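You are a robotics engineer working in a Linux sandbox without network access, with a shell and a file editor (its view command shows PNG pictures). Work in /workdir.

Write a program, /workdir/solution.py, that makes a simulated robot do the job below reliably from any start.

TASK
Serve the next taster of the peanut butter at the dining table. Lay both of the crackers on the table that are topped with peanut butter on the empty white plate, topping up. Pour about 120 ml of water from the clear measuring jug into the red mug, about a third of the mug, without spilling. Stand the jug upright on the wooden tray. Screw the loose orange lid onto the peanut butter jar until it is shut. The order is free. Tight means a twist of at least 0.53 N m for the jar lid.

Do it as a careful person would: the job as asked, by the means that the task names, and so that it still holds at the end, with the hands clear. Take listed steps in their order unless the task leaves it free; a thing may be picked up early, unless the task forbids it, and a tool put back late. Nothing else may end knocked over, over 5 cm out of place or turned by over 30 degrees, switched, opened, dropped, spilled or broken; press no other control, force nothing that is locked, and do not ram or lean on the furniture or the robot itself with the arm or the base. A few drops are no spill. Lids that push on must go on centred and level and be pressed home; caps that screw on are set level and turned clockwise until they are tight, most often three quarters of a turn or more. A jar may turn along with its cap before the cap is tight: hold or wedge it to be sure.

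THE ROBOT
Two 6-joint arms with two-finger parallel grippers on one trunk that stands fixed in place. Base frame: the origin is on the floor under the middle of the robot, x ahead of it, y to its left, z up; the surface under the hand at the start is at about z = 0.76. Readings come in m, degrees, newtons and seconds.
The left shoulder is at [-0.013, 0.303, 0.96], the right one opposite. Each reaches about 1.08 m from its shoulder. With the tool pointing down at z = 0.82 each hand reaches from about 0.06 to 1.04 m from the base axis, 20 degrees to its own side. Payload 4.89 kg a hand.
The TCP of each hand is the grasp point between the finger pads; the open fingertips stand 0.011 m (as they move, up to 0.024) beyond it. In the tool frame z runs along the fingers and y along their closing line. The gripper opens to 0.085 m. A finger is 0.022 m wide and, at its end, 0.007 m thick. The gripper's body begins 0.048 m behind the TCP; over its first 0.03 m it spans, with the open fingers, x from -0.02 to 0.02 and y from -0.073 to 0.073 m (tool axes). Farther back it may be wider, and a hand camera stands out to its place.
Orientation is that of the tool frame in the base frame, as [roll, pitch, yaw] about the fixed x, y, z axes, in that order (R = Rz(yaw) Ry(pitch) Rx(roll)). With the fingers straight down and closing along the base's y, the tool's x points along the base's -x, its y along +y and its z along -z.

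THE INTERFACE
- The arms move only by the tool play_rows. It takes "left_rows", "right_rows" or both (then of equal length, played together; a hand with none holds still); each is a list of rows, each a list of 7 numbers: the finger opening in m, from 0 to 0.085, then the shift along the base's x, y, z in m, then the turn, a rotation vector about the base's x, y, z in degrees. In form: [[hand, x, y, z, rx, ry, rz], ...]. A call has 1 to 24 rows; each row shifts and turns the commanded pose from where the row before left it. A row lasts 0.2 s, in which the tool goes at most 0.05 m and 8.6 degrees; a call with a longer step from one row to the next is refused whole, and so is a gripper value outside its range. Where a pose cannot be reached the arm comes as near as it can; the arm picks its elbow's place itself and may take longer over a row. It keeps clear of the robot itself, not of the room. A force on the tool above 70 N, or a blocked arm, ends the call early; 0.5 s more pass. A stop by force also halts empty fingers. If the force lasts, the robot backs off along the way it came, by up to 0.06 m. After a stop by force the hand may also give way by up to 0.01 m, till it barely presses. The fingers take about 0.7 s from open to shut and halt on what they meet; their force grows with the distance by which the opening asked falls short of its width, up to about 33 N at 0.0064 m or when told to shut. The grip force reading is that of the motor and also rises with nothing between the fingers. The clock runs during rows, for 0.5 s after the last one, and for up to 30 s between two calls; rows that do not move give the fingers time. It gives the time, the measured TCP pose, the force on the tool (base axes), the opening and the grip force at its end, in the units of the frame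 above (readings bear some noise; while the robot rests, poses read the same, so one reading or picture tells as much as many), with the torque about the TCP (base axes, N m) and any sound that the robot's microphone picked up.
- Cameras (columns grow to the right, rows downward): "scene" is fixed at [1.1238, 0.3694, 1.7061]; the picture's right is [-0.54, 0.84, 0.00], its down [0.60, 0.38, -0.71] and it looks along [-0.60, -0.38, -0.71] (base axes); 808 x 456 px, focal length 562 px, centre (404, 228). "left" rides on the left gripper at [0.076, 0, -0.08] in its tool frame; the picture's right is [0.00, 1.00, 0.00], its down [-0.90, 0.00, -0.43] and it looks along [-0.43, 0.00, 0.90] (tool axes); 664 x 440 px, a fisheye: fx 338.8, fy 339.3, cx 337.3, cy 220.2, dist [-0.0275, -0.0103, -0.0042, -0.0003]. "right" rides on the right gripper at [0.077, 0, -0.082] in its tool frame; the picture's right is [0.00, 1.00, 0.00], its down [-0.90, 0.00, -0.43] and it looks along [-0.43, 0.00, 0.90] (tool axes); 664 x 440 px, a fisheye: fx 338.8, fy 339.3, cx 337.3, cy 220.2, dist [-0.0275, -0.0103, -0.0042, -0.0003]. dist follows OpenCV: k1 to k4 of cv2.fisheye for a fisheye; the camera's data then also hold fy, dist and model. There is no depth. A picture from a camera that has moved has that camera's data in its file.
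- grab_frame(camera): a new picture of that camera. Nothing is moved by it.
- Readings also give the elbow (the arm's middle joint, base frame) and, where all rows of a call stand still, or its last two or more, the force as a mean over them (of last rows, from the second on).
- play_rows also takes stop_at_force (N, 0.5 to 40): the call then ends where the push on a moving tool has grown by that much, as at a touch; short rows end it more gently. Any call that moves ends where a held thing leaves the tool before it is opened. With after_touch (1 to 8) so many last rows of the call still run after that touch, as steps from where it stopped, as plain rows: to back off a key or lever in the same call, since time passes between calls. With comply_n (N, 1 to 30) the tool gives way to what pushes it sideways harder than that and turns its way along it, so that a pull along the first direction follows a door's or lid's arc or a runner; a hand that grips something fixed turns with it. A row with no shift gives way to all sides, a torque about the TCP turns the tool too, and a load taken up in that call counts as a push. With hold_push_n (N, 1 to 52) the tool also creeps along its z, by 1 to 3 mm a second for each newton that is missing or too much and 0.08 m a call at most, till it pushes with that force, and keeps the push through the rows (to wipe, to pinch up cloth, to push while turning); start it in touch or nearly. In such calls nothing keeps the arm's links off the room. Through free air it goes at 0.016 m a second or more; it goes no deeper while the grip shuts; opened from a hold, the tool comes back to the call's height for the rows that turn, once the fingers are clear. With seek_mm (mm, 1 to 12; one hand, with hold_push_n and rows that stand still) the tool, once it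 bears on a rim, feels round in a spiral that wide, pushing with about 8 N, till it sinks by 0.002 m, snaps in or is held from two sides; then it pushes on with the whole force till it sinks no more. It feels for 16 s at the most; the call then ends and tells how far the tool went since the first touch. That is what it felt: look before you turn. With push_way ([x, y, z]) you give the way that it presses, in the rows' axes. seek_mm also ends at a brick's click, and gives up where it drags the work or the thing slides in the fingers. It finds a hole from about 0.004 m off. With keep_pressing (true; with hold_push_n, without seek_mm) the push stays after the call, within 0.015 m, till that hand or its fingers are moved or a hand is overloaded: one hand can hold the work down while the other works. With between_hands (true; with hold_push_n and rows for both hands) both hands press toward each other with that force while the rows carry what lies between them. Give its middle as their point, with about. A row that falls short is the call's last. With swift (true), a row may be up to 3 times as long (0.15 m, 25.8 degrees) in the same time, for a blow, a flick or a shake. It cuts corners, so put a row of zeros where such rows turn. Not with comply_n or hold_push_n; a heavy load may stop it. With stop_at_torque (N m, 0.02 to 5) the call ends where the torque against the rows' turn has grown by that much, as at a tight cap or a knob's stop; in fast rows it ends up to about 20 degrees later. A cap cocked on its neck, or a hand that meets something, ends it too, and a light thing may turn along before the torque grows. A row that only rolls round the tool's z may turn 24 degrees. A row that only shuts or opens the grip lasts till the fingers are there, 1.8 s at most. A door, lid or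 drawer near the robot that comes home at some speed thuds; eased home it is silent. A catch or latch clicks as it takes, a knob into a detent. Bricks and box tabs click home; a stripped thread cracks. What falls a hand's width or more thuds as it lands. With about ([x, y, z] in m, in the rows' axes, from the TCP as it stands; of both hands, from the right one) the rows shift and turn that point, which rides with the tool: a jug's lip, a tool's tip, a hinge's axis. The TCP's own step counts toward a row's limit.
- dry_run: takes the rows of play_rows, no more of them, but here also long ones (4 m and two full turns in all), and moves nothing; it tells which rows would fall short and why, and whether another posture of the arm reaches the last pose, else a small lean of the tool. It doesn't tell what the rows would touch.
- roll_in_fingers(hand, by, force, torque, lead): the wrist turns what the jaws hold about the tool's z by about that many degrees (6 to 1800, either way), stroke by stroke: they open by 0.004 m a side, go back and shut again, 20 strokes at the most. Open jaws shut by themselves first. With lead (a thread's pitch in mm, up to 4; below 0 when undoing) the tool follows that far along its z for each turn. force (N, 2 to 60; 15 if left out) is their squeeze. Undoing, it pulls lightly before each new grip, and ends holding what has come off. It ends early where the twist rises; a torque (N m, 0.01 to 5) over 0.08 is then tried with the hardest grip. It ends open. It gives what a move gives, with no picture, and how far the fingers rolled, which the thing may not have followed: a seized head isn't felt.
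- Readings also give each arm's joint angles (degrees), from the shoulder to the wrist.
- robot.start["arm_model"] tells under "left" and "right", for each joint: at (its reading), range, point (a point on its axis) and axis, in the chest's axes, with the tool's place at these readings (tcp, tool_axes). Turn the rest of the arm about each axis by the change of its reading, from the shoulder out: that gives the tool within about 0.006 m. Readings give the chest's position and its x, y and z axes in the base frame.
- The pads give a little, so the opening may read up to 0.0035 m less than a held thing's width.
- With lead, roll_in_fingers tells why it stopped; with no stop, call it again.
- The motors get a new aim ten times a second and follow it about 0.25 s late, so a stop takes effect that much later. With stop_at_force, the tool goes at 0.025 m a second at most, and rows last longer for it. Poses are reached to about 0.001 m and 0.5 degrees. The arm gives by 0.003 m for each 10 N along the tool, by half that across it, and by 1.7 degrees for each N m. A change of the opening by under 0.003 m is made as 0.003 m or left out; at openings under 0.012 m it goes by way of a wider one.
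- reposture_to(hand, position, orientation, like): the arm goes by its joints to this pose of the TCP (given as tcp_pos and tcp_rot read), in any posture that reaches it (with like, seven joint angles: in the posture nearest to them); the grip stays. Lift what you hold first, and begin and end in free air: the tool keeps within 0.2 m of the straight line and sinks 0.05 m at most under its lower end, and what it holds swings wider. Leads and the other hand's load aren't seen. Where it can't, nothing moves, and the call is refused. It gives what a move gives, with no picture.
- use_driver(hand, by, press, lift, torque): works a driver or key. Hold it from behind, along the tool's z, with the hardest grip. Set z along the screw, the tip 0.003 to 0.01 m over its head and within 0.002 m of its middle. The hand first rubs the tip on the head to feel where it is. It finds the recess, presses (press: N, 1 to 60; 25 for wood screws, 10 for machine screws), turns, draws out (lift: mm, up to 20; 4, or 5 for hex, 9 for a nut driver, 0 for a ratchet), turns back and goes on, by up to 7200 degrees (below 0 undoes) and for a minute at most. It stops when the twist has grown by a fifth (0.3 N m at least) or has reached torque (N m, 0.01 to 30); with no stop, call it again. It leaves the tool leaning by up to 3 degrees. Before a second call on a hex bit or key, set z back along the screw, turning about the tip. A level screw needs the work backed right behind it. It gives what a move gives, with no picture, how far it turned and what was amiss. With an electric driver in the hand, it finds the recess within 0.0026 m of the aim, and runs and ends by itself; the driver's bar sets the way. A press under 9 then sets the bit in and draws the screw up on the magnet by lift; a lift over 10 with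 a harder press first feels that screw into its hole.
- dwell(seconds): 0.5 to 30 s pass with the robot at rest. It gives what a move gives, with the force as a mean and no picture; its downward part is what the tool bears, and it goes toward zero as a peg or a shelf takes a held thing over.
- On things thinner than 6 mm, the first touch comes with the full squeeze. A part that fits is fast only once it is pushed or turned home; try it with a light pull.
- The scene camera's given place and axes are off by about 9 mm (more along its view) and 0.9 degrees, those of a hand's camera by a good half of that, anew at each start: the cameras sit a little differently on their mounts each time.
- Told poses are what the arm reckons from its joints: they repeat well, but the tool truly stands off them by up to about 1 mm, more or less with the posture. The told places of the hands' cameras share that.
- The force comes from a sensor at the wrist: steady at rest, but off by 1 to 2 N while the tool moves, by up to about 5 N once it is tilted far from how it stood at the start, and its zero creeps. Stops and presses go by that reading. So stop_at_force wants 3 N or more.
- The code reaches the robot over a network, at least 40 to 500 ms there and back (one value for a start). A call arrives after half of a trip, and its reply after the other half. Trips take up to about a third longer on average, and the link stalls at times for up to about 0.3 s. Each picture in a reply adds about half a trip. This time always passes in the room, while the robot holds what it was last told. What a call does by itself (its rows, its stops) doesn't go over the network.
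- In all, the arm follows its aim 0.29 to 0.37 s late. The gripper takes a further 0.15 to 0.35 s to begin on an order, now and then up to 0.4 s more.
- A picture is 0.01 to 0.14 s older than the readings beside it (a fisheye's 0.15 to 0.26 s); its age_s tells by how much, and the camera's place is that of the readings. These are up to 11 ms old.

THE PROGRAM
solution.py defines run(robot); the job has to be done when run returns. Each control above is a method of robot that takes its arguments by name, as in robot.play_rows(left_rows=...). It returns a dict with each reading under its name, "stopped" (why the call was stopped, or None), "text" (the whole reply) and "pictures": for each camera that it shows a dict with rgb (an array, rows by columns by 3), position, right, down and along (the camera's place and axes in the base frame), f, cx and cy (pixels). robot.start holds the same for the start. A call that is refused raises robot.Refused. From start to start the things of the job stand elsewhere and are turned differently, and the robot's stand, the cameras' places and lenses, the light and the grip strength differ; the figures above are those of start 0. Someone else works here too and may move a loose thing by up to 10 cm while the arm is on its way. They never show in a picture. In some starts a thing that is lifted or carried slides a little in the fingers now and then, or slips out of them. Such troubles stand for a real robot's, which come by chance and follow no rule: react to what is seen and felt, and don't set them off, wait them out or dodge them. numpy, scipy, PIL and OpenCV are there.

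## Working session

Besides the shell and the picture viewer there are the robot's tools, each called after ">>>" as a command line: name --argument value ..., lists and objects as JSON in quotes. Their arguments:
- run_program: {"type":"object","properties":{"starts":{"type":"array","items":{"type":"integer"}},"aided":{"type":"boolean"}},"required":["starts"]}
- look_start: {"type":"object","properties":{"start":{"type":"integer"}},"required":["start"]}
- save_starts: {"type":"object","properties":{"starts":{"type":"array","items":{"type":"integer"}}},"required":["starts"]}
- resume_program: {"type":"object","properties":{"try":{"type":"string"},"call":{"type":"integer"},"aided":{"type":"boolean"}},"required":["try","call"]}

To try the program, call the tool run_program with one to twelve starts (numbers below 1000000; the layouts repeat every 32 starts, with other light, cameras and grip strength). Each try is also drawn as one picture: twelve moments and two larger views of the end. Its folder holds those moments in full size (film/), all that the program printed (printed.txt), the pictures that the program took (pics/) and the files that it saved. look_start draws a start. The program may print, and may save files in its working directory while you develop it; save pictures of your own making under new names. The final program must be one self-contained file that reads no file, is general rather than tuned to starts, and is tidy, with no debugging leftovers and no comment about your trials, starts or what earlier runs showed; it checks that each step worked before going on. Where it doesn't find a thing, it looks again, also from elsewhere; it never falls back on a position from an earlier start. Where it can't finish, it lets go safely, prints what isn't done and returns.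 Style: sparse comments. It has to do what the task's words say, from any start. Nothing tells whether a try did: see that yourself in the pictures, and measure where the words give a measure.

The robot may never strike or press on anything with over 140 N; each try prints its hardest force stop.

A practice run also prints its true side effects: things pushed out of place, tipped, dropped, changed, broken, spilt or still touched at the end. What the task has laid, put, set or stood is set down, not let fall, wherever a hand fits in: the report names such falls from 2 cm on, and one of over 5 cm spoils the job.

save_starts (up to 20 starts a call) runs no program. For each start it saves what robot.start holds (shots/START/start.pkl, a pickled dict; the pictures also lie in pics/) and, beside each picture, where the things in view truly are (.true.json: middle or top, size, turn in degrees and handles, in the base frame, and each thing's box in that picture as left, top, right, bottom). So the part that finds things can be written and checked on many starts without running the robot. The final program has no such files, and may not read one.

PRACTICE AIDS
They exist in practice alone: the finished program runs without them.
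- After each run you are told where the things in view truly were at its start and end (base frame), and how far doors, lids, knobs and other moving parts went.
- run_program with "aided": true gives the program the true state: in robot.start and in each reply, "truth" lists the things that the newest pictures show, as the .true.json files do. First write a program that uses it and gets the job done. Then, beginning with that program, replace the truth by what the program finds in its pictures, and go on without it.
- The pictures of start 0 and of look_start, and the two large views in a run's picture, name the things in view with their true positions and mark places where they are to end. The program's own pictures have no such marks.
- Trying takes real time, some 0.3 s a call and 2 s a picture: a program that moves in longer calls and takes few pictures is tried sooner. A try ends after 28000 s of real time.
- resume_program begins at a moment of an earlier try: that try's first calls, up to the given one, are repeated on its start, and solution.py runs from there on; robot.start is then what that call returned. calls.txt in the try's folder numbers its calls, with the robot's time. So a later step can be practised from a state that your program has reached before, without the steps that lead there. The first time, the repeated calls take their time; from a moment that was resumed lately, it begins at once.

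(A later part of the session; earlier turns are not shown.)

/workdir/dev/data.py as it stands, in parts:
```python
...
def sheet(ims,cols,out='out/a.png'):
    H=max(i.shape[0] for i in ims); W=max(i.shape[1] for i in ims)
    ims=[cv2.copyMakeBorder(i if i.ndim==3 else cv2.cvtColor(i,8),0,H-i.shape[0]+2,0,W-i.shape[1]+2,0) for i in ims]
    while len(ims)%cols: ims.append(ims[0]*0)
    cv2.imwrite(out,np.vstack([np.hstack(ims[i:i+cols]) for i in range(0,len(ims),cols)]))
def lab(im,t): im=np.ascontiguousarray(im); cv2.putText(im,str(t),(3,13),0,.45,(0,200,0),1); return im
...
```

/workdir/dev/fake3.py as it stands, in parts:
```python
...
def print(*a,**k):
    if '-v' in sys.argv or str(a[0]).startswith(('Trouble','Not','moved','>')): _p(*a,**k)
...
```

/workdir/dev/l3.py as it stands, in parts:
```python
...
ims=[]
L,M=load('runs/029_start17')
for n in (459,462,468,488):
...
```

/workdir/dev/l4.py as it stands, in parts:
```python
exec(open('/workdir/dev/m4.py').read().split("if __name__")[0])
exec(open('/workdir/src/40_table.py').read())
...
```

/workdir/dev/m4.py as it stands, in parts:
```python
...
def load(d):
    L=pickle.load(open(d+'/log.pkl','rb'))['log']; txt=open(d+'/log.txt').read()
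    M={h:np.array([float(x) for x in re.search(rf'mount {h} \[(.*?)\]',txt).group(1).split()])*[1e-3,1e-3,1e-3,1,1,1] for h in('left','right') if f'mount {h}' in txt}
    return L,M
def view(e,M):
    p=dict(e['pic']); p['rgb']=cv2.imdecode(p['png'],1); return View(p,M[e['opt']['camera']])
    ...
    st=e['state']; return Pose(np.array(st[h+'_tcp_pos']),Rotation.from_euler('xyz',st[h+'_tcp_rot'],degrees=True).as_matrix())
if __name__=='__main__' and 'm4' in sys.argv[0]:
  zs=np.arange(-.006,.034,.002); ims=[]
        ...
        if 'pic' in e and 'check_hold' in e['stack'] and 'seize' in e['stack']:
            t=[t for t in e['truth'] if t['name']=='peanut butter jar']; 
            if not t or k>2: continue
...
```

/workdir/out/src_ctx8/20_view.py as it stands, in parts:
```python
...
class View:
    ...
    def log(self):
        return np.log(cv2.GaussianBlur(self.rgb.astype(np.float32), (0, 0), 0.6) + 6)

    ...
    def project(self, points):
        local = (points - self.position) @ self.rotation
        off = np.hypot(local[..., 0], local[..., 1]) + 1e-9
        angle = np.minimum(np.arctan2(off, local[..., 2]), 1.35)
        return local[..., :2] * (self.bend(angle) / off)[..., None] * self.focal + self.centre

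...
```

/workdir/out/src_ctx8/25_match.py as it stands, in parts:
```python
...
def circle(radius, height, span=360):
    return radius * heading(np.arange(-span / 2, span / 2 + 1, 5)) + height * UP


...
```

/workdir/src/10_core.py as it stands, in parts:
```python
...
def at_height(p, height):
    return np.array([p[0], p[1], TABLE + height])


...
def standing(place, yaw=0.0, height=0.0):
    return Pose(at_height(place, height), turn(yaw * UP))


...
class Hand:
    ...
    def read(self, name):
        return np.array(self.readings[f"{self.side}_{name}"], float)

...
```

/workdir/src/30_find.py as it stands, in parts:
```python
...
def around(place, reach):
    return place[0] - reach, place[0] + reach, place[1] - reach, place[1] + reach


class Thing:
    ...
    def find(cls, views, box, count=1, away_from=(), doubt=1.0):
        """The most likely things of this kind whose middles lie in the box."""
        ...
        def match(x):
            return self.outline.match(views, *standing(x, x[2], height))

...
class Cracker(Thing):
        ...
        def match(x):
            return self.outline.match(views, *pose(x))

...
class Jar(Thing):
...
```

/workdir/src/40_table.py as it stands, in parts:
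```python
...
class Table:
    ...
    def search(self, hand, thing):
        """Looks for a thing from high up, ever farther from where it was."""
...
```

```bash
cd /workdir; for r in 030_start17 030_start22; do echo == $r; cut -c1-150 runs/$r/log.txt | grep -v "seek\|mount"; done
```

```text
== 030_start17
  43   76.2 update jar [ 0.6979 -0.4566] off 0.0053 rating 0.65 err [-5.1 -3.6]  BIG
  49   89.7 took jar right yaw -150 lean 0 w 0.0718 h 0.091
  50   94.1 haul leg 6 False [ 0.6803 -0.3824  0.8514] [-0.1 -0.4 -2.9] 0.0718
  50   94.1 served inject
  51   98.0 haul leg 8 True [ 0.6296 -0.3317  0.8507] [-0.3  0.4  0.2] 0.0762
  52   99.2 feel jar True h 0.088 foot 0.027
  54  103.0 Trouble: the jar slid down in the fingers
  59  108.7 update jar [ 0.6348 -0.3253] off 0.0083 rating 0.64 err [0.8 0.7] 
  62  112.3 update jar [ 0.632  -0.3294] off 0.005 rating 0.6 err [-2.  -3.4] 
  68  125.3 took jar right yaw -150 lean 0 w 0.0718 h 0.09
  69  128.3 haul leg 5 False [ 0.5999 -0.3033  0.8515] [-0.1 -0.3 -3. ] 0.0718
  70  134.9 haul leg 9 False [ 0.48   -0.2219  0.8512] [ 0.5 -0.4 -2.6] 0.0718
  71  139.6 haul leg 7 False [ 0.4199 -0.1494  0.8515] [ 0.2 -0.6 -3.4] 0.0718
  73  144.3 feel jar True h 0.0607 foot -0.0003
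  78  151.6 update lid [ 0.5961 -0.2067] off 0.0015 rating 0.77 err [-2.9 -0.7] 
  83  163.1 took lid right yaw -151 lean 0 w 0.0725 h 0.0493
 101  206.8 update jar [ 0.4212 -0.1506] off 0.0007 rating 0.6 err [-0.8 -1.6] 
 107  218.0 update jar [ 0.4211 -0.1497] off 0.0009 rating 0.74 err [ 0.1 -0.7] 
 109  219.2 hold lid left [-0.2 -0.   3.3] [ 0.  -0.5 -0. ]
 112  225.5 feel lid True h 0.1049 foot 0.0831
 118  239.0 stroke False turned 72 moment 0.08 h 0.0996
 124  254.6 stroke False turned 143 moment 0.09 h 0.0997
 130  270.1 stroke False turned 215 moment 0.06 h 0.0988
 177  323.8 stroke True turned 269 moment 0.94 h 0.0998
 178  325.4 served lid turned 269
 186  341.0 update jar [ 0.4189 -0.1483] off 0.0027 rating 0.72 err [-3.1  0.7] 
 189  344.8 update jar [ 0.4206 -0.147 ] off 0.0021 rating 0.76 err [-1.4  2. ] 
 195  358.1 took jar right yaw 90 lean 0 w 0.0729 h 0.1082
 196  369.9 haul leg 13 False [ 0.6403 -0.302   0.8683] [-1.2  0.6 -3.1] 0.0729
 197  377.4 haul leg 10 False [ 0.6978 -0.4566  0.8686] [-1.1  0.8 -3.1] 0.0729
 199  382.1 feel jar True h 0.0792 foot 0.0012
 203  387.2 update jar [ 0.6975 -0.4567] off 0.0005 rating 0.77 err [-0.5  2.3] 
 203  387.2 end
== 030_start22
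  43   85.6 update jar [ 0.7864 -0.3336] off 0.001 rating 0.68 err [0.4 1.4] 
  49  100.6 took jar right yaw 180 lean 0 w 0.0716 h 0.0911
  50  111.2 haul leg 12 False [ 0.5604 -0.2993  0.8511] [ 1.2  0.9 -3. ] 0.0716
  51  116.8 haul leg 8 False [ 0.4799 -0.2202  0.8513] [ 0.8 -0.1 -3.6] 0.0716
  52  120.8 haul leg 6 False [ 0.5001 -0.1496  0.8508] [ 0.5 -0.3 -2.7] 0.0716
  54  126.0 feel jar True h 0.062 foot 0.001
  59  136.2 update lid [ 0.5985 -0.2057] off 0.0007 rating 0.77 err [-0.5  0.3] 
  64  149.8 took lid right yaw -60 lean 0 w 0.0728 h 0.0501
  84  201.6 update jar [ 0.4991 -0.1508] off 0.0013 rating 0.6 err [ 0.1 -0.8] 
  90  213.9 update jar [ 0.4985 -0.1496] off 0.0014 rating 0.72 err [-0.5  0.4] 
  92  215.6 hold lid left [ 1.1 -0.  -0. ] [-0.  -1.1  0. ]
  95  222.7 feel lid True h 0.1026 foot 0.0841
 101  237.6 stroke False turned 72 moment 0.05 h 0.099
 107  254.3 stroke False turned 144 moment 0.07 h 0.0998
 113  271.0 stroke False turned 215 moment 0.09 h 0.0997
 166  341.7 stroke True turned 271 moment 0.85 h 0.0992
 167  343.6 served lid turned 271
 175  361.0 update jar [ 0.4991 -0.1495] off 0.0005 rating 0.74 err [0.1 0.5] 
 178  365.5 update jar [ 0.4992 -0.1488] off 0.0007 rating 0.79 err [0.2 1.2] 
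 184  380.4 took jar right yaw 120 lean 0 w 0.072 h 0.1084
 185  395.3 haul leg 16 False [ 0.7867 -0.334   0.8681] [ 0.2  0.7 -3.2] 0.072
 187  400.6 feel jar True h 0.0787 foot 0.0007
 191  406.3 update jar [ 0.7875 -0.3326] off 0.0011 rating 0.77 err [-0.5  1.4] 
 191  406.3 end
```

```bash
cd /workdir && python3 - <<'EOF'
import re,glob,collections,numpy as np
E=collections.defaultdict(list)
for f in sorted(glob.glob('runs/02[5-9]*/log.txt')+glob.glob('runs/03*/log.txt')):
    for l in open(f):
        m=re.search(r'^ *(\d+) .*(update|seek) (.*?) \[.*err \[ *(\S+) +(\S+) *\]',l)
        if m and 'None' not in l:
            e=np.hypot(float(m[4]),float(m[5])); E[m[2]+' '+m[3]].append((round(e,1),f[5:-8],m[1]))
for k,v in sorted(E.items()):
    v.sort(reverse=True); print(k,len(v),'median',v[len(v)//2][0],[' '.join(map(str,x)) for x in v[:4]])
EOF
cat > dev/l7.py <<'EOF'
exec(open('/workdir/dev/m4.py').read().split("if __name__")[0])
ims=[]
for d,n in (('runs/030_start17',43),('runs/030_start17',62),('runs/029_start17',169)):
    L,M=load(d); e=L[n-1]; v=view(e,M); t=[t for t in e['truth'] if t['name']=='peanut butter jar'][0]; c=np.array(t['centre'])
    f=Jar.find([v],around(c,.1),1)[0]; im=cv2.resize(v.rgb[...,::-1].copy(),None,fx=2,fy=2)
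    for P,col in((standing(c),(0,255,0)),(f.pose,(255,0,255))):
        for p in v.project(Jar.outline.points+P.position)[::2]: cv2.circle(im,tuple((p*2).astype(int)),1,col,-1)
        print(d,n,P.position-c,Jar.outline.match([v],*P),M['right']*[1e3,1e3,1e3,1,1,1])
    u,w=(v.project(at_height(c,.08))*2).astype(int); ims.append(lab(im[max(w-200,0):w+200,u-210:u+210],n))
sheet(ims,3)
EOF
python3 dev/l7.py
```

```text
seek cracker 48 median 1.4 ['2.6 030_start17 39', '2.5 029_start21 39', '2.5 029_start17 39', '2.3 025_start1 39']
seek cruet stand 24 median 5.9 ['9.7 025_start1 39', '9.0 027_start9 39', '8.8 027_start5 39', '7.4 029_start16 39']
seek jar 24 median 1.0 ['1.7 028_start11 39', '1.4 025_start5 39', '1.3 029_start16 39', '1.3 025_start1 39']
seek jug 24 median 1.2 ['2.8 029_start16 39', '1.9 026_start19 39', '1.8 029_start21 39', '1.7 029_start17 39']
seek lid 24 median 0.9 ['1.9 030_start17 39', '1.9 029_start17 39', '1.4 026_start14 39', '1.3 029_start21 39']
seek plate 24 median 0.7 ['1.8 025_start1 39', '1.6 030_start17 39', '1.5 029_start17 39', '1.4 028_start3 39']
seek red mug 24 median 1.7 ['3.1 030_start17 39', '3.0 029_start22 39', '2.7 030_start22 39', '2.5 027_start20 39']
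seek tray 24 median 0.7 ['2.7 025_start1 39', '2.2 029_start17 39', '2.0 030_start17 39', '1.8 026_start13 39']
update cracker 51 median 1.7 ['5.4 026_start14 332', '3.5 029_start21 332', '3.5 026_start8 280', '3.0 026_start3 298']
update jar 102 median 1.3 ['6.2 030_start17 43', '3.9 030_start17 62', '3.8 029_start17 471', '3.6 026_start13 192']
update jug 47 median 1.9 ['3.9 029_start21 60', '3.3 026_start2 57', '3.2 027_start3 60', '3.2 026_start19 43']
update lid 26 median 1.4 ['3.0 030_start17 78', '2.6 029_start17 310', '2.3 029_start17 375', '2.2 029_start17 345']
update plate 62 median 1.2 ['3.2 029_start21 301', '3.2 026_start13 327', '2.7 029_start16 365', '2.5 026_start13 312']
update red mug 45 median 1.8 ['4.4 027_start9 74', '4.2 026_start2 70', '4.2 026_start14 78', '3.1 029_start21 73']
update tray 20 median 0.9 ['6.3 029_start21 147', '2.4 026_start3 123', '2.0 028_start3 132', '2.0 028_start15 185']
runs/030_start17 43 [ 0.     0.    -0.048] 0.6909890140806871 [-4.6787 -3.5682  7.458  -0.4316  0.3532  0.0259]
runs/030_start17 43 [-0.0051 -0.0037 -0.048 ] 0.8243264999857121 [-4.6787 -3.5682  7.458  -0.4316  0.3532  0.0259]
runs/030_start17 62 [ 0.     0.    -0.048] 0.6986111010811639 [-4.6787 -3.5682  7.458  -0.4316  0.3532  0.0259]
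runs/030_start17 62 [-0.0032 -0.0032 -0.048 ] 0.7914014255377265 [-4.6787 -3.5682  7.458  -0.4316  0.3532  0.0259]
runs/029_start17 169 [ 0.     0.    -0.048] 0.865186772453553 [-4.3141 -3.4168  7.3498 -0.4316  0.2998  0.0507]
runs/029_start17 169 [ 0.0001  0.0012 -0.048 ] 0.8837734331447303 [-4.3141 -3.4168  7.3498 -0.4316  0.2998  0.0507]
```

View /workdir/out/a.png

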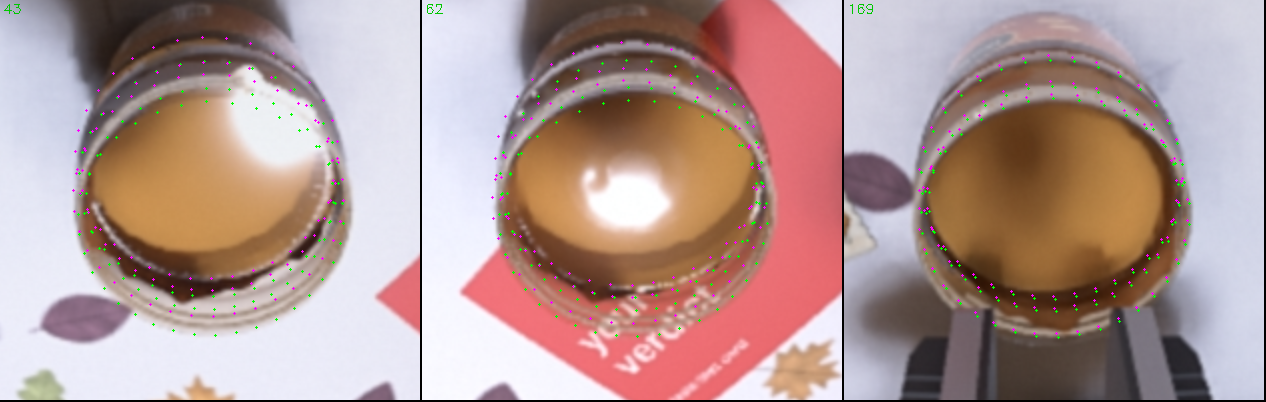

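```bash
cd /workdir; ls; cat build.sh; wc -l src/*.py; ls dev; ls runs | tail -12
```

```text
__pycache__
build.sh
dev
out
pics
runs
shots
solution.py
src
start0
#!/bin/bash
# build.sh dev|final [extra files]
cd /workdir; m=$1; shift
case $m in
 final) cat src/*.py > solution.py;;
 dev) cat src/*.py "$@" dev/rec.py > solution.py;;
 exp) cat src/[123]*.py "$@" dev/rec.py > solution.py;;
esac
python3 -m py_compile solution.py && wc -l solution.py
  351 src/10_core.py
  150 src/20_view.py
  129 src/25_match.py
  361 src/30_find.py
  371 src/40_table.py
  556 src/50_job.py
 1918 total
all.sh
c1.py
c2.py
c3.py
c4.py
c5.py
c6.py
collect.py
data.py
dead.py
e1.py
e10.py
e11.py
e12.py
e13.py
e2.py
e3.py
e4.py
e5.py
e6.py
e7.py
e8.py
e9.py
ed.py
fake.py
fake2.py
fake3.py
j1.py
j2.py
j3.py
j4.py
j5.py
j6.py
k1.py
k2.py
k3.py
k4.py
k5.py
k6.py
k7.py
kin.py
l1.py
l2.py
l3.py
l4.py
l5.py
l6.py
l7.py
lib0.py
lib1.py
m1.py
m2.py
m3.py
m4.py
m5.py
map.py
mont.py
ms.py
n1.py
p1.py
p2.py
rec.py
show.py
t1.py
t2.py
tab.py
tr.py
vis0.py
w1.py
w2.py
w3.py
x1.py
028_start11
028_start12
028_start15
028_start3
029_start16
029_start17
029_start18
029_start21
029_start22
029_start25
030_start17
030_start22
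```

```bash
cd /workdir; cat src/10_core.py src/20_view.py
```

```text
"""Serve the peanut butter taster: pour the water, lay the crackers, shut the jar.

Lengths are in metres and angles in degrees, in the robot's base frame.
"""
from contextlib import suppress
from copy import copy
from functools import cached_property
from itertools import product
from typing import NamedTuple

import cv2
import numpy as np
from scipy import ndimage
from scipy.optimize import differential_evolution, least_squares, minimize
from scipy.sparse.csgraph import dijkstra
from scipy.spatial.transform import Rotation

TABLE = 0.76
UP = np.array([0.0, 0.0, 1.0])
OPEN = 0.085
WRIST = 0.055       # its radius


class Trouble(Exception):
    """A step did not work."""


class OutOfReach(Trouble):
    """An arm has no way to do what it should."""


# ---------------------------------------------------------------- geometry

def turn(vector):
    return Rotation.from_rotvec(vector, degrees=True).as_matrix()


def turn_vector(R):
    return Rotation.from_matrix(R).as_rotvec(degrees=True)


def unit(v):
    return np.asarray(v, float) / np.linalg.norm(v)


def heading(azimuth, elevation=0.0):
    a, e = np.radians(azimuth), np.radians(elevation)
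    return np.stack([np.cos(a) * np.cos(e), np.sin(a) * np.cos(e), np.sin(e) + 0 * a], -1)


def azimuth_of(v):
    return np.degrees(np.arctan2(v[1], v[0]))


def wrap(angle, period=360):
    return (angle + period / 2) % period - period / 2


def apart(a, b):
    return np.hypot(a[0] - b[0], a[1] - b[1])


def at_height(p, height):
    return np.array([p[0], p[1], TABLE + height])


def frame(z, x):
    z = unit(z)
    x = unit(x - z * np.dot(x, z))
    return np.column_stack([x, np.cross(z, x), z])


def downward(yaw, lean=0.0):
    """Fingers down, camera toward yaw, leant about the closing line."""
    return frame(-UP, heading(yaw)) @ turn([0, lean, 0])


def swing_and_yaw(R):
    """Splits an orientation into a yaw and a swing from straight down, given in the yawed axes."""
    axis = np.cross(-UP, R[:, 2])
    sine = np.linalg.norm(axis)
    swing = axis / max(sine, 1e-9) * np.degrees(np.arctan2(sine, -R[2, 2]))
    yaw = azimuth_of(turn(-swing) @ R[:, 0])
    return swing @ turn(yaw * UP), yaw


class Pose(NamedTuple):
    position: np.ndarray
    rotation: np.ndarray

    def __matmul__(self, other):
        return Pose(self.position + self.rotation @ other.position, self.rotation @ other.rotation)

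    @property
    def inverse(self):
        return Pose(-self.position @ self.rotation, self.rotation.T)

    @property
    def height(self):
        return self.position[2] - TABLE

    def raised(self, by):
        return Pose(self.position + by * UP, self.rotation)

    def backed(self, by):
        return Pose(self.position - by * self.rotation[:, 2], self.rotation)


def standing(place, yaw=0.0, height=0.0):
    return Pose(at_height(place, height), turn(yaw * UP))


def overhead(place, height, yaw):
    return Pose(at_height(place, height), downward(yaw))


class Line:
    """A straight way between two poses; calling it with 0..1 gives a pose."""

    def __init__(self, start, goal, far_round=False):
        self.start, self.shift = start[0], goal[0] - start[0]
        self.swing, self.yaw = swing_and_yaw(start[1])
        swing, yaw = swing_and_yaw(goal[1])
        self.tip, self.spin = swing - self.swing, wrap(yaw - self.yaw)
        if far_round:
            self.spin -= np.copysign(360, self.spin)

    def __call__(self, s):
        return Pose(self.start + s * self.shift,
                    turn((self.yaw + s * self.spin) * UP) @ turn(self.swing + s * self.tip) @ downward(0))

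    def steps(self, shift, angle):
        return max(np.linalg.norm(self.shift) / shift,
                   (np.linalg.norm(self.tip) + abs(self.spin)) / angle, 0.01)


def clearance(balls, posts):
    """Least gap between balls (x, y, z, radius) and upright posts (x, y, radius, top)."""
    b, p = np.asarray(balls)[:, None], np.asarray(posts)[None]
    side = np.linalg.norm(b[..., :2] - p[..., :2], axis=-1) - p[..., 2]
    above = b[..., 2] - p[..., 3]
    gap = np.where((side > 0) & (above > 0), np.hypot(side, above), np.maximum(side, above))
    return (gap - b[..., 3]).min()


def separation(balls, others):
    """Least gap between the balls of two arms, with the extra room that the robot keeps round its wrists."""
    a, b = (np.where(abs(part[:, 3] - WRIST) < 0.007, part[:, 3] + 0.018, part[:, 3]) for part in (balls, others))
    return (np.linalg.norm(balls[:, None, :3] - others[:, :3], axis=-1) - a[:, None] - b).min()


# ---------------------------------------------------------------- arms

class Chain:
    """Kinematics of one arm."""
    JOINTS = [0, 1, 3, 4, 5, 6]

    def __init__(self, model, chest):
        self.rest, self.limits, self.points, self.axes = (
            np.array(model[key], float)[self.JOINTS] for key in ("at", "range", "point", "axis"))
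        self.points += chest
        self.axes /= np.linalg.norm(self.axes, axis=1, keepdims=True)
        self.tcp = np.array(model["tcp"]) + chest
        self.tool = Rotation.from_matrix(np.array(model["tool_axes"]).T).as_matrix()

    def forward(self, q):
        R, t, points, axes = np.eye(3), np.zeros(3), [], []
        for point, axis, step in zip(self.points, self.axes, turn(self.axes * (q - self.rest)[:, None])):
            points.append(R @ point + t)
            axes.append(R @ axis)
            t, R = t + R @ (point - step @ point), R @ step
        return R @ self.tcp + t, R @ self.tool, np.array(points), np.array(axes)

    def inverse(self, pose, q):
        for _ in range(25):
            p, R, points, axes = self.forward(q)
            error = np.r_[pose[0] - p, 0.3 * np.radians(turn_vector(pose[1] @ R.T))]
            if np.linalg.norm(error) < 3e-4:
                return q
            J = np.vstack([np.cross(axes, p - points).T, 0.3 * axes.T])
            step = np.degrees(np.linalg.solve(J.T @ J + 1e-5 * np.eye(6), J.T @ error))
            q = q + step * min(1, 20 / np.abs(step).max())
        return None

    def margin(self, q):
        """Degrees to the nearest joint stop or to the stretched or folded elbow."""
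        fold = 148 if q[3] > 230 else min(141 + 0.28 * max(q[3] - 90, 0), 158)
        return min((q - self.limits[:, 0]).min(), (self.limits[:, 1] - q).min(), q[2] - 10, fold - q[2])

    def trace(self, poses, q):
        """The joint angles at each of these close poses, or None if one is out of reach."""
        angles = []
        for pose in poses:
            before, q = q, self.inverse(pose, q)
            if (q is None or self.margin(q) < 1.5 or np.abs(q - before).max() > 45
                    or apart(pose[0], self.points[0]) < 0.25):
                return None
            angles.append(q)
        return angles

    def route(self, q, goal):
        """The straight way from joint angles q to a pose and the angles along it, or None."""
        start = self.forward(q)[:2]
        for far_round in (False, True):
            line = Line(start, goal, far_round)
            count = int(np.ceil(line.steps(0.04, 13)))
            angles = self.trace([line((i + 1) / count) for i in range(count)], q)
            if angles:
                return line, angles
        return None

    def balls(self, q, opening, load=()):
        """The forearm, wrist, camera and fingers as balls, with those of a load in the tool's frame."""
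        p, R, points, _ = self.forward(q)
        y = opening / 2
        half = [(0.006, y + 0.003, 0.009, 0.006), (-0.006, y + 0.003, 0.009, 0.006),
                (0, y + 0.006, -0.012, 0.012), (0, y + 0.014, -0.036, 0.018), (0, 0.053, -0.065, 0.023)]
        hand = np.array(half + [(a, -b, c, r) for a, b, c, r in half] + [
            (0, 0, -0.08, 0.032), (0, 0, -0.125, 0.045), (0, 0, -0.18, 0.045), (0, 0, -0.242, WRIST),
            (0.078, 0, -0.092, 0.03), *load])
        hand[:, :3] = p + hand[:, :3] @ R.T
        forearm = [np.r_[points[3] + s * (points[2] - points[3]), WRIST] for s in (0, 0.25, 0.5)]
        return np.vstack([hand, forearm, np.r_[points[4], 0.06]])

    def upper_balls(self, q):
        """The base, upper arm and elbow."""
        _, _, (base, shoulder, elbow, wrist, *_), _ = self.forward(q)
        middles = [at_height(base, 0.1), at_height(base, 0.2), *np.linspace(shoulder, elbow, 5), (3 * elbow + wrist) / 4]
        return np.array([(*middle, 0.085) for middle in middles])


class Hand:
    """One arm with its gripper and camera. Both hands share the latest readings."""

    def __init__(self, robot, side, readings):
        self.robot, self.side, self.readings = robot, side, readings
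        self.chain = Chain(robot.start["arm_model"][side], np.array(robot.start["chest position"]))
        self.opening = OPEN
        self.mount = np.zeros(6)
        self.load = None    # the thing that is carried
        self.grasp = None   # the tool's pose in that thing's frame

    def read(self, name):
        return np.array(self.readings[f"{self.side}_{name}"], float)

    @property
    def pose(self):
        return Pose(self.read("tcp_pos"), Rotation.from_euler("xyz", self.read("tcp_rot"), degrees=True).as_matrix())

    @property
    def yaw(self):
        return swing_and_yaw(self.pose.rotation)[1]

    @property
    def joints(self):
        return self.read("joint angles")[Chain.JOINTS]

    @property
    def width(self):
        return float(self.read("grip_width"))

    @property
    def burden(self):
        return self.load.balls(self.grasp) if self.load else ()

    @property
    def balls(self):
        """What the other arm has to keep out of."""
        return np.vstack([self.chain.balls(self.joints, self.opening, self.burden), self.chain.upper_balls(self.joints)])

    def plan(self, poses, q=None):
        """The joint angles all along the straight ways through these poses, or None."""
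        angles = [self.joints if q is None else q]
        for pose in poses:
            route = self.chain.route(angles[-1], pose)
            if route is None:
                return None
            angles += route[1]
        return angles[1:]

    def note(self, reply):
        self.readings.update(reply)
        if self.load:
            self.load.stand(self.pose @ self.grasp.inverse)

    def play(self, rows, **options):
        """Returns whether the touch or twist that was asked for stopped the rows."""
        rows = [[float(v) for v in row] for row in rows]
        reply = self.robot.play_rows(**{f"{self.side}_rows": rows}, **options)
        self.note(reply)
        self.opening = rows[-1][0]
        why = reply["stopped"]
        if self.load and ((why and "left the tool" in why) or self.width < self.load.squeeze + 0.001):
            lost, self.load = self.load, None
            raise Trouble(f"the {lost.name} slipped out of the {self.side} hand")
        if why and "asked" not in why and "seek_mm" not in options:
            raise Trouble(why)
        if not why and any("out of reach" in key for key in reply):
            raise Trouble(f"the {self.side} arm fell short")
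        return bool(why)

    def sweep(self, way, steps, still=1, **options):
        """Follows way(0..1) in about so many rows, easing in and out."""
        calls = int(np.ceil(steps / 19))
        p, R = self.pose
        for call in range(calls):
            count = int(np.ceil(steps / calls)) + 2
            speed = np.minimum(np.minimum(np.arange(1, count + 1), np.arange(count, 0, -1)), 3)
            rows = []
            for s in (call + np.cumsum(speed) / speed.sum()) / calls:
                p1, R1 = way(s)
                rows.append([self.opening, *(p1 - p), *turn_vector(R1 @ R.T)])
                p, R = p1, R1
            if call == calls - 1:
                rows += [[self.opening] + [0] * 6] * still
            if self.play(rows, **options):
                return True
        return False

    def move(self, goal, pace=1.0, still=1, **options):
        route = self.chain.route(self.joints, goal)
        if route is None:
            raise OutOfReach(f"the {self.side} arm cannot reach {np.round(goal.position, 2)}")
        line = Line(self.pose, goal, far_round=abs(route[0].spin - Line(self.pose, goal).spin) > 180)
        return self.sweep(line, line.steps(0.045 * pace, 8 * pace), still, **options)

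    def approach(self, goal):
        """The last stretch to a grasp, on which nothing may be touched."""
        if self.move(goal, pace=0.2, stop_at_force=8):
            raise Trouble(f"the {self.side} fingers met something")

    def feel(self, depth, force, way=-UP):
        """Creeps on until something is touched; returns whether it was."""
        count = int(np.clip(np.ceil(depth / 0.003), 1, 24))
        return self.play([[self.opening, *(way * depth / count), 0, 0, 0]] * count, stop_at_force=force)

    def grip(self, opening):
        self.play([[opening] + [0] * 6] * 3)
        return self.width

    def release(self, opening=OPEN):
        self.load = None
        self.grip(opening)

    def wait(self, seconds=0.5):
        self.note(self.robot.dwell(seconds=seconds))

    def look(self, steady=False):
        if not steady:
            self.wait()
        return View(self.robot.grab_frame(camera=self.side)["pictures"][self.side], self.mount)


# ---------------------------------------------------------------- cameras

class View:
    """A picture from a hand's fisheye, with the correction of its mount."""

    def __init__(self, picture, mount):
        self.rgb = picture["rgb"]
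        self.focal = np.array([picture["f"], picture["fy"]])
        self.centre = np.array([picture["cx"], picture["cy"]])
        self.dist = picture["dist"]
        axes = np.column_stack([picture[key] for key in ("right", "down", "along")])
        self.told = np.array(picture["position"], float), Rotation.from_matrix(axes).as_matrix()
        self.remount(mount)

    def remount(self, mount):
        self.position = self.told[0] + self.told[1] @ mount[:3]
        self.rotation = self.told[1] @ turn(mount[3:])

    @cached_property
    def log(self):
        return np.log(cv2.GaussianBlur(self.rgb.astype(np.float32), (0, 0), 0.6) + 6)

    @cached_property
    def tint(self):
        """Log brightness, red over green and green over blue, all against the white cloth."""
        sample = self.log[self.valid > 0][::7]
        grey = sample.mean(1)
        log = self.log - np.median(sample[grey >= np.percentile(grey, 70)], 0)
        return np.dstack([log.mean(2), log[..., 0] - log[..., 1], log[..., 1] - log[..., 2]])

    @cached_property
    def edges(self):
        """The structure tensor, in units of the picture's grain."""
        du, dv = (cv2.Sobel(self.log, -1, *order) for order in ((1, 0), (0, 1)))
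        tensor = cv2.GaussianBlur(np.dstack([(du * du).mean(2), (du * dv).mean(2), (dv * dv).mean(2)]), (0, 0), 0.8)
        return tensor / (2.25 * np.median((tensor[..., 0] + tensor[..., 2])[self.valid > 0]))

    @cached_property
    def soft(self):
        """This view with its edges evened out and blurred, so that a near miss still matches."""
        view = copy(self)
        view.edges = cv2.GaussianBlur(self.edges / (self.edges[..., :1] + self.edges[..., 2:] + 1), (0, 0), 2.5)
        return view

    @cached_property
    def valid(self):
        """The pixels that show neither the fingers nor the black corners."""
        v, u = np.indices(self.rgb.shape[:2])
        valid = (np.hypot(u - self.centre[0], v - self.centre[1]) < 335).astype(np.uint8)
        finger = np.array([[85, 255], [150, 255], [250, 335], [320, 440], [0, 440], [0, 385], [85, 385]])
        for side in (-1, 1):
            cv2.fillPoly(valid, [(finger * [side, 1] + [self.centre[0], 0]).astype(np.int32)], 0)
        return valid

    def bend(self, t):
        return t * np.polyval([*self.dist[::-1], 1], t * t)

    def project(self, points):
        local = (points - self.position) @ self.rotation
        off = np.hypot(local[..., 0], local[..., 1]) + 1e-9
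        angle = np.minimum(np.arctan2(off, local[..., 2]), 1.35)
        return local[..., :2] * (self.bend(angle) / off)[..., None] * self.focal + self.centre

    def sample(self, points, image=None):
        """The log colours (or the image's values) at points, and which of them are in sight."""
        uv = self.project(points).astype(np.float32)
        grid = uv if uv.ndim == 3 else uv.reshape(-1, uv.shape[-2], 2)
        values = cv2.remap(self.log if image is None else image, grid, None, cv2.INTER_LINEAR,
                           borderMode=cv2.BORDER_REPLICATE)
        seen = cv2.remap(self.valid, grid, None, cv2.INTER_NEAREST) > 0
        return values.reshape(uv.shape[:-1] + values.shape[2:]), seen.reshape(uv.shape[:-1])


class Grid:
    """A level raster over a box (x0, x1, y0, y1); rows run along x."""

    def __init__(self, box, cell):
        self.corner, self.cell = np.array([box[0], box[2]]), cell
        self.x, self.y = np.meshgrid(np.arange(box[0], box[1], cell), np.arange(box[2], box[3], cell),
                                     indexing="ij")

    def points(self, height):
        return np.stack([self.x, self.y, np.full_like(self.x, TABLE + height)], -1)

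    def place(self, index):
        return self.corner + np.asarray(index) * self.cell


def cloth_matches(views, grid, reach):
    """Camera rays toward the same bits of the cloth's print, for each pair of views."""
    half, maps, matches = 16, [], []
    for view in views:
        colour, seen = view.sample(grid.points(0))
        grey = colour.mean(2)
        pale = (grey > np.percentile(grey[seen], 80) - 0.6) & (np.ptp(colour, axis=2) < 0.45)
        usable = (cv2.blur(pale.astype(np.float32), (61, 61)) > 0.55) & ndimage.binary_erosion(seen, iterations=half + 6)
        maps.append((cv2.GaussianBlur(grey, (0, 0), 1) - cv2.GaussianBlur(grey, (0, 0), 6), usable))

    def apex(a, b, c):
        return 0.5 * (a - c) / (a - 2 * b + c - 1e-9)

    def ray(view, index):
        return (at_height(grid.place(index), 0) - view.position) @ view.rotation

    wide = half + reach
    for i, (first, first_usable) in enumerate(maps):
        for j, (second, second_usable) in enumerate(maps[:i]):
            mask = np.zeros(first.shape, np.uint8)
            mask[wide:-wide, wide:-wide] = (first_usable & second_usable)[wide:-wide, wide:-wide]
            corners = cv2.goodFeaturesToTrack(np.clip(first, -0.15, 0.15), 120, 0.01, 14, mask=mask, blockSize=13)
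            for c, r in [] if corners is None else corners.reshape(-1, 2).astype(int):
                score = cv2.matchTemplate(second[r - wide:r + wide + 1, c - wide:c + wide + 1],
                                          first[r - half:r + half + 1, c - half:c + half + 1], cv2.TM_CCOEFF_NORMED)
                y, x = np.unravel_index(score.argmax(), score.shape)
                if score[y, x] > 0.85 and min(x, y) > 0 and max(x, y) < 2 * reach:
                    there = (r + y - reach + apex(*score[y - 1:y + 2, x]), c + x - reach + apex(*score[y, x - 1:x + 2]))
                    matches.append((i, j, ray(views[i], (r, c)), ray(views[j], there)))
    return matches


def calibrate(views, box):
    """The mount correction (shift, turn) with which all views agree about the cloth."""
    grid, scale = Grid(box, 0.001), np.array([1e-3] * 3 + [1] * 3)
    places, axes = (np.array([view.told[k] for view in views]) for k in (0, 1))
    mount = np.zeros(6)

    def hits(x, which, rays):
        eye = places[which] + axes[which] @ (x[:3] * 1e-3)
        way = np.einsum("nij,nj->ni", axes[which], rays @ turn(x[3:]).T)
        return eye[:, :2] + way[:, :2] * (TABLE - eye[:, 2:]) / way[:, 2:]

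    for reach, widths in ((26, (8, 4, 2, 1, 0.5)), (4, (0.5, 0.4, 0.4))):
        matches = cloth_matches(views, grid, reach)
        if len(matches) < 20:
            raise Trouble("too little of the cloth was seen to check the camera")
        i, j, first, second = (np.array(part) for part in zip(*matches))

        def misses(x):
            return 1e3 * (hits(x, i, first) - hits(x, j, second))

        x = mount / scale
        for width in widths:
            weight = 1 / np.hypot(width, np.linalg.norm(misses(x), axis=1, keepdims=True))
            x = least_squares(lambda x: np.r_[(misses(x) * weight).ravel(), x / [8, 8, 8, 1, 1, 1]], x).x
        mount = x * scale
        for view in views:
            view.remount(mount)
    return mount
```

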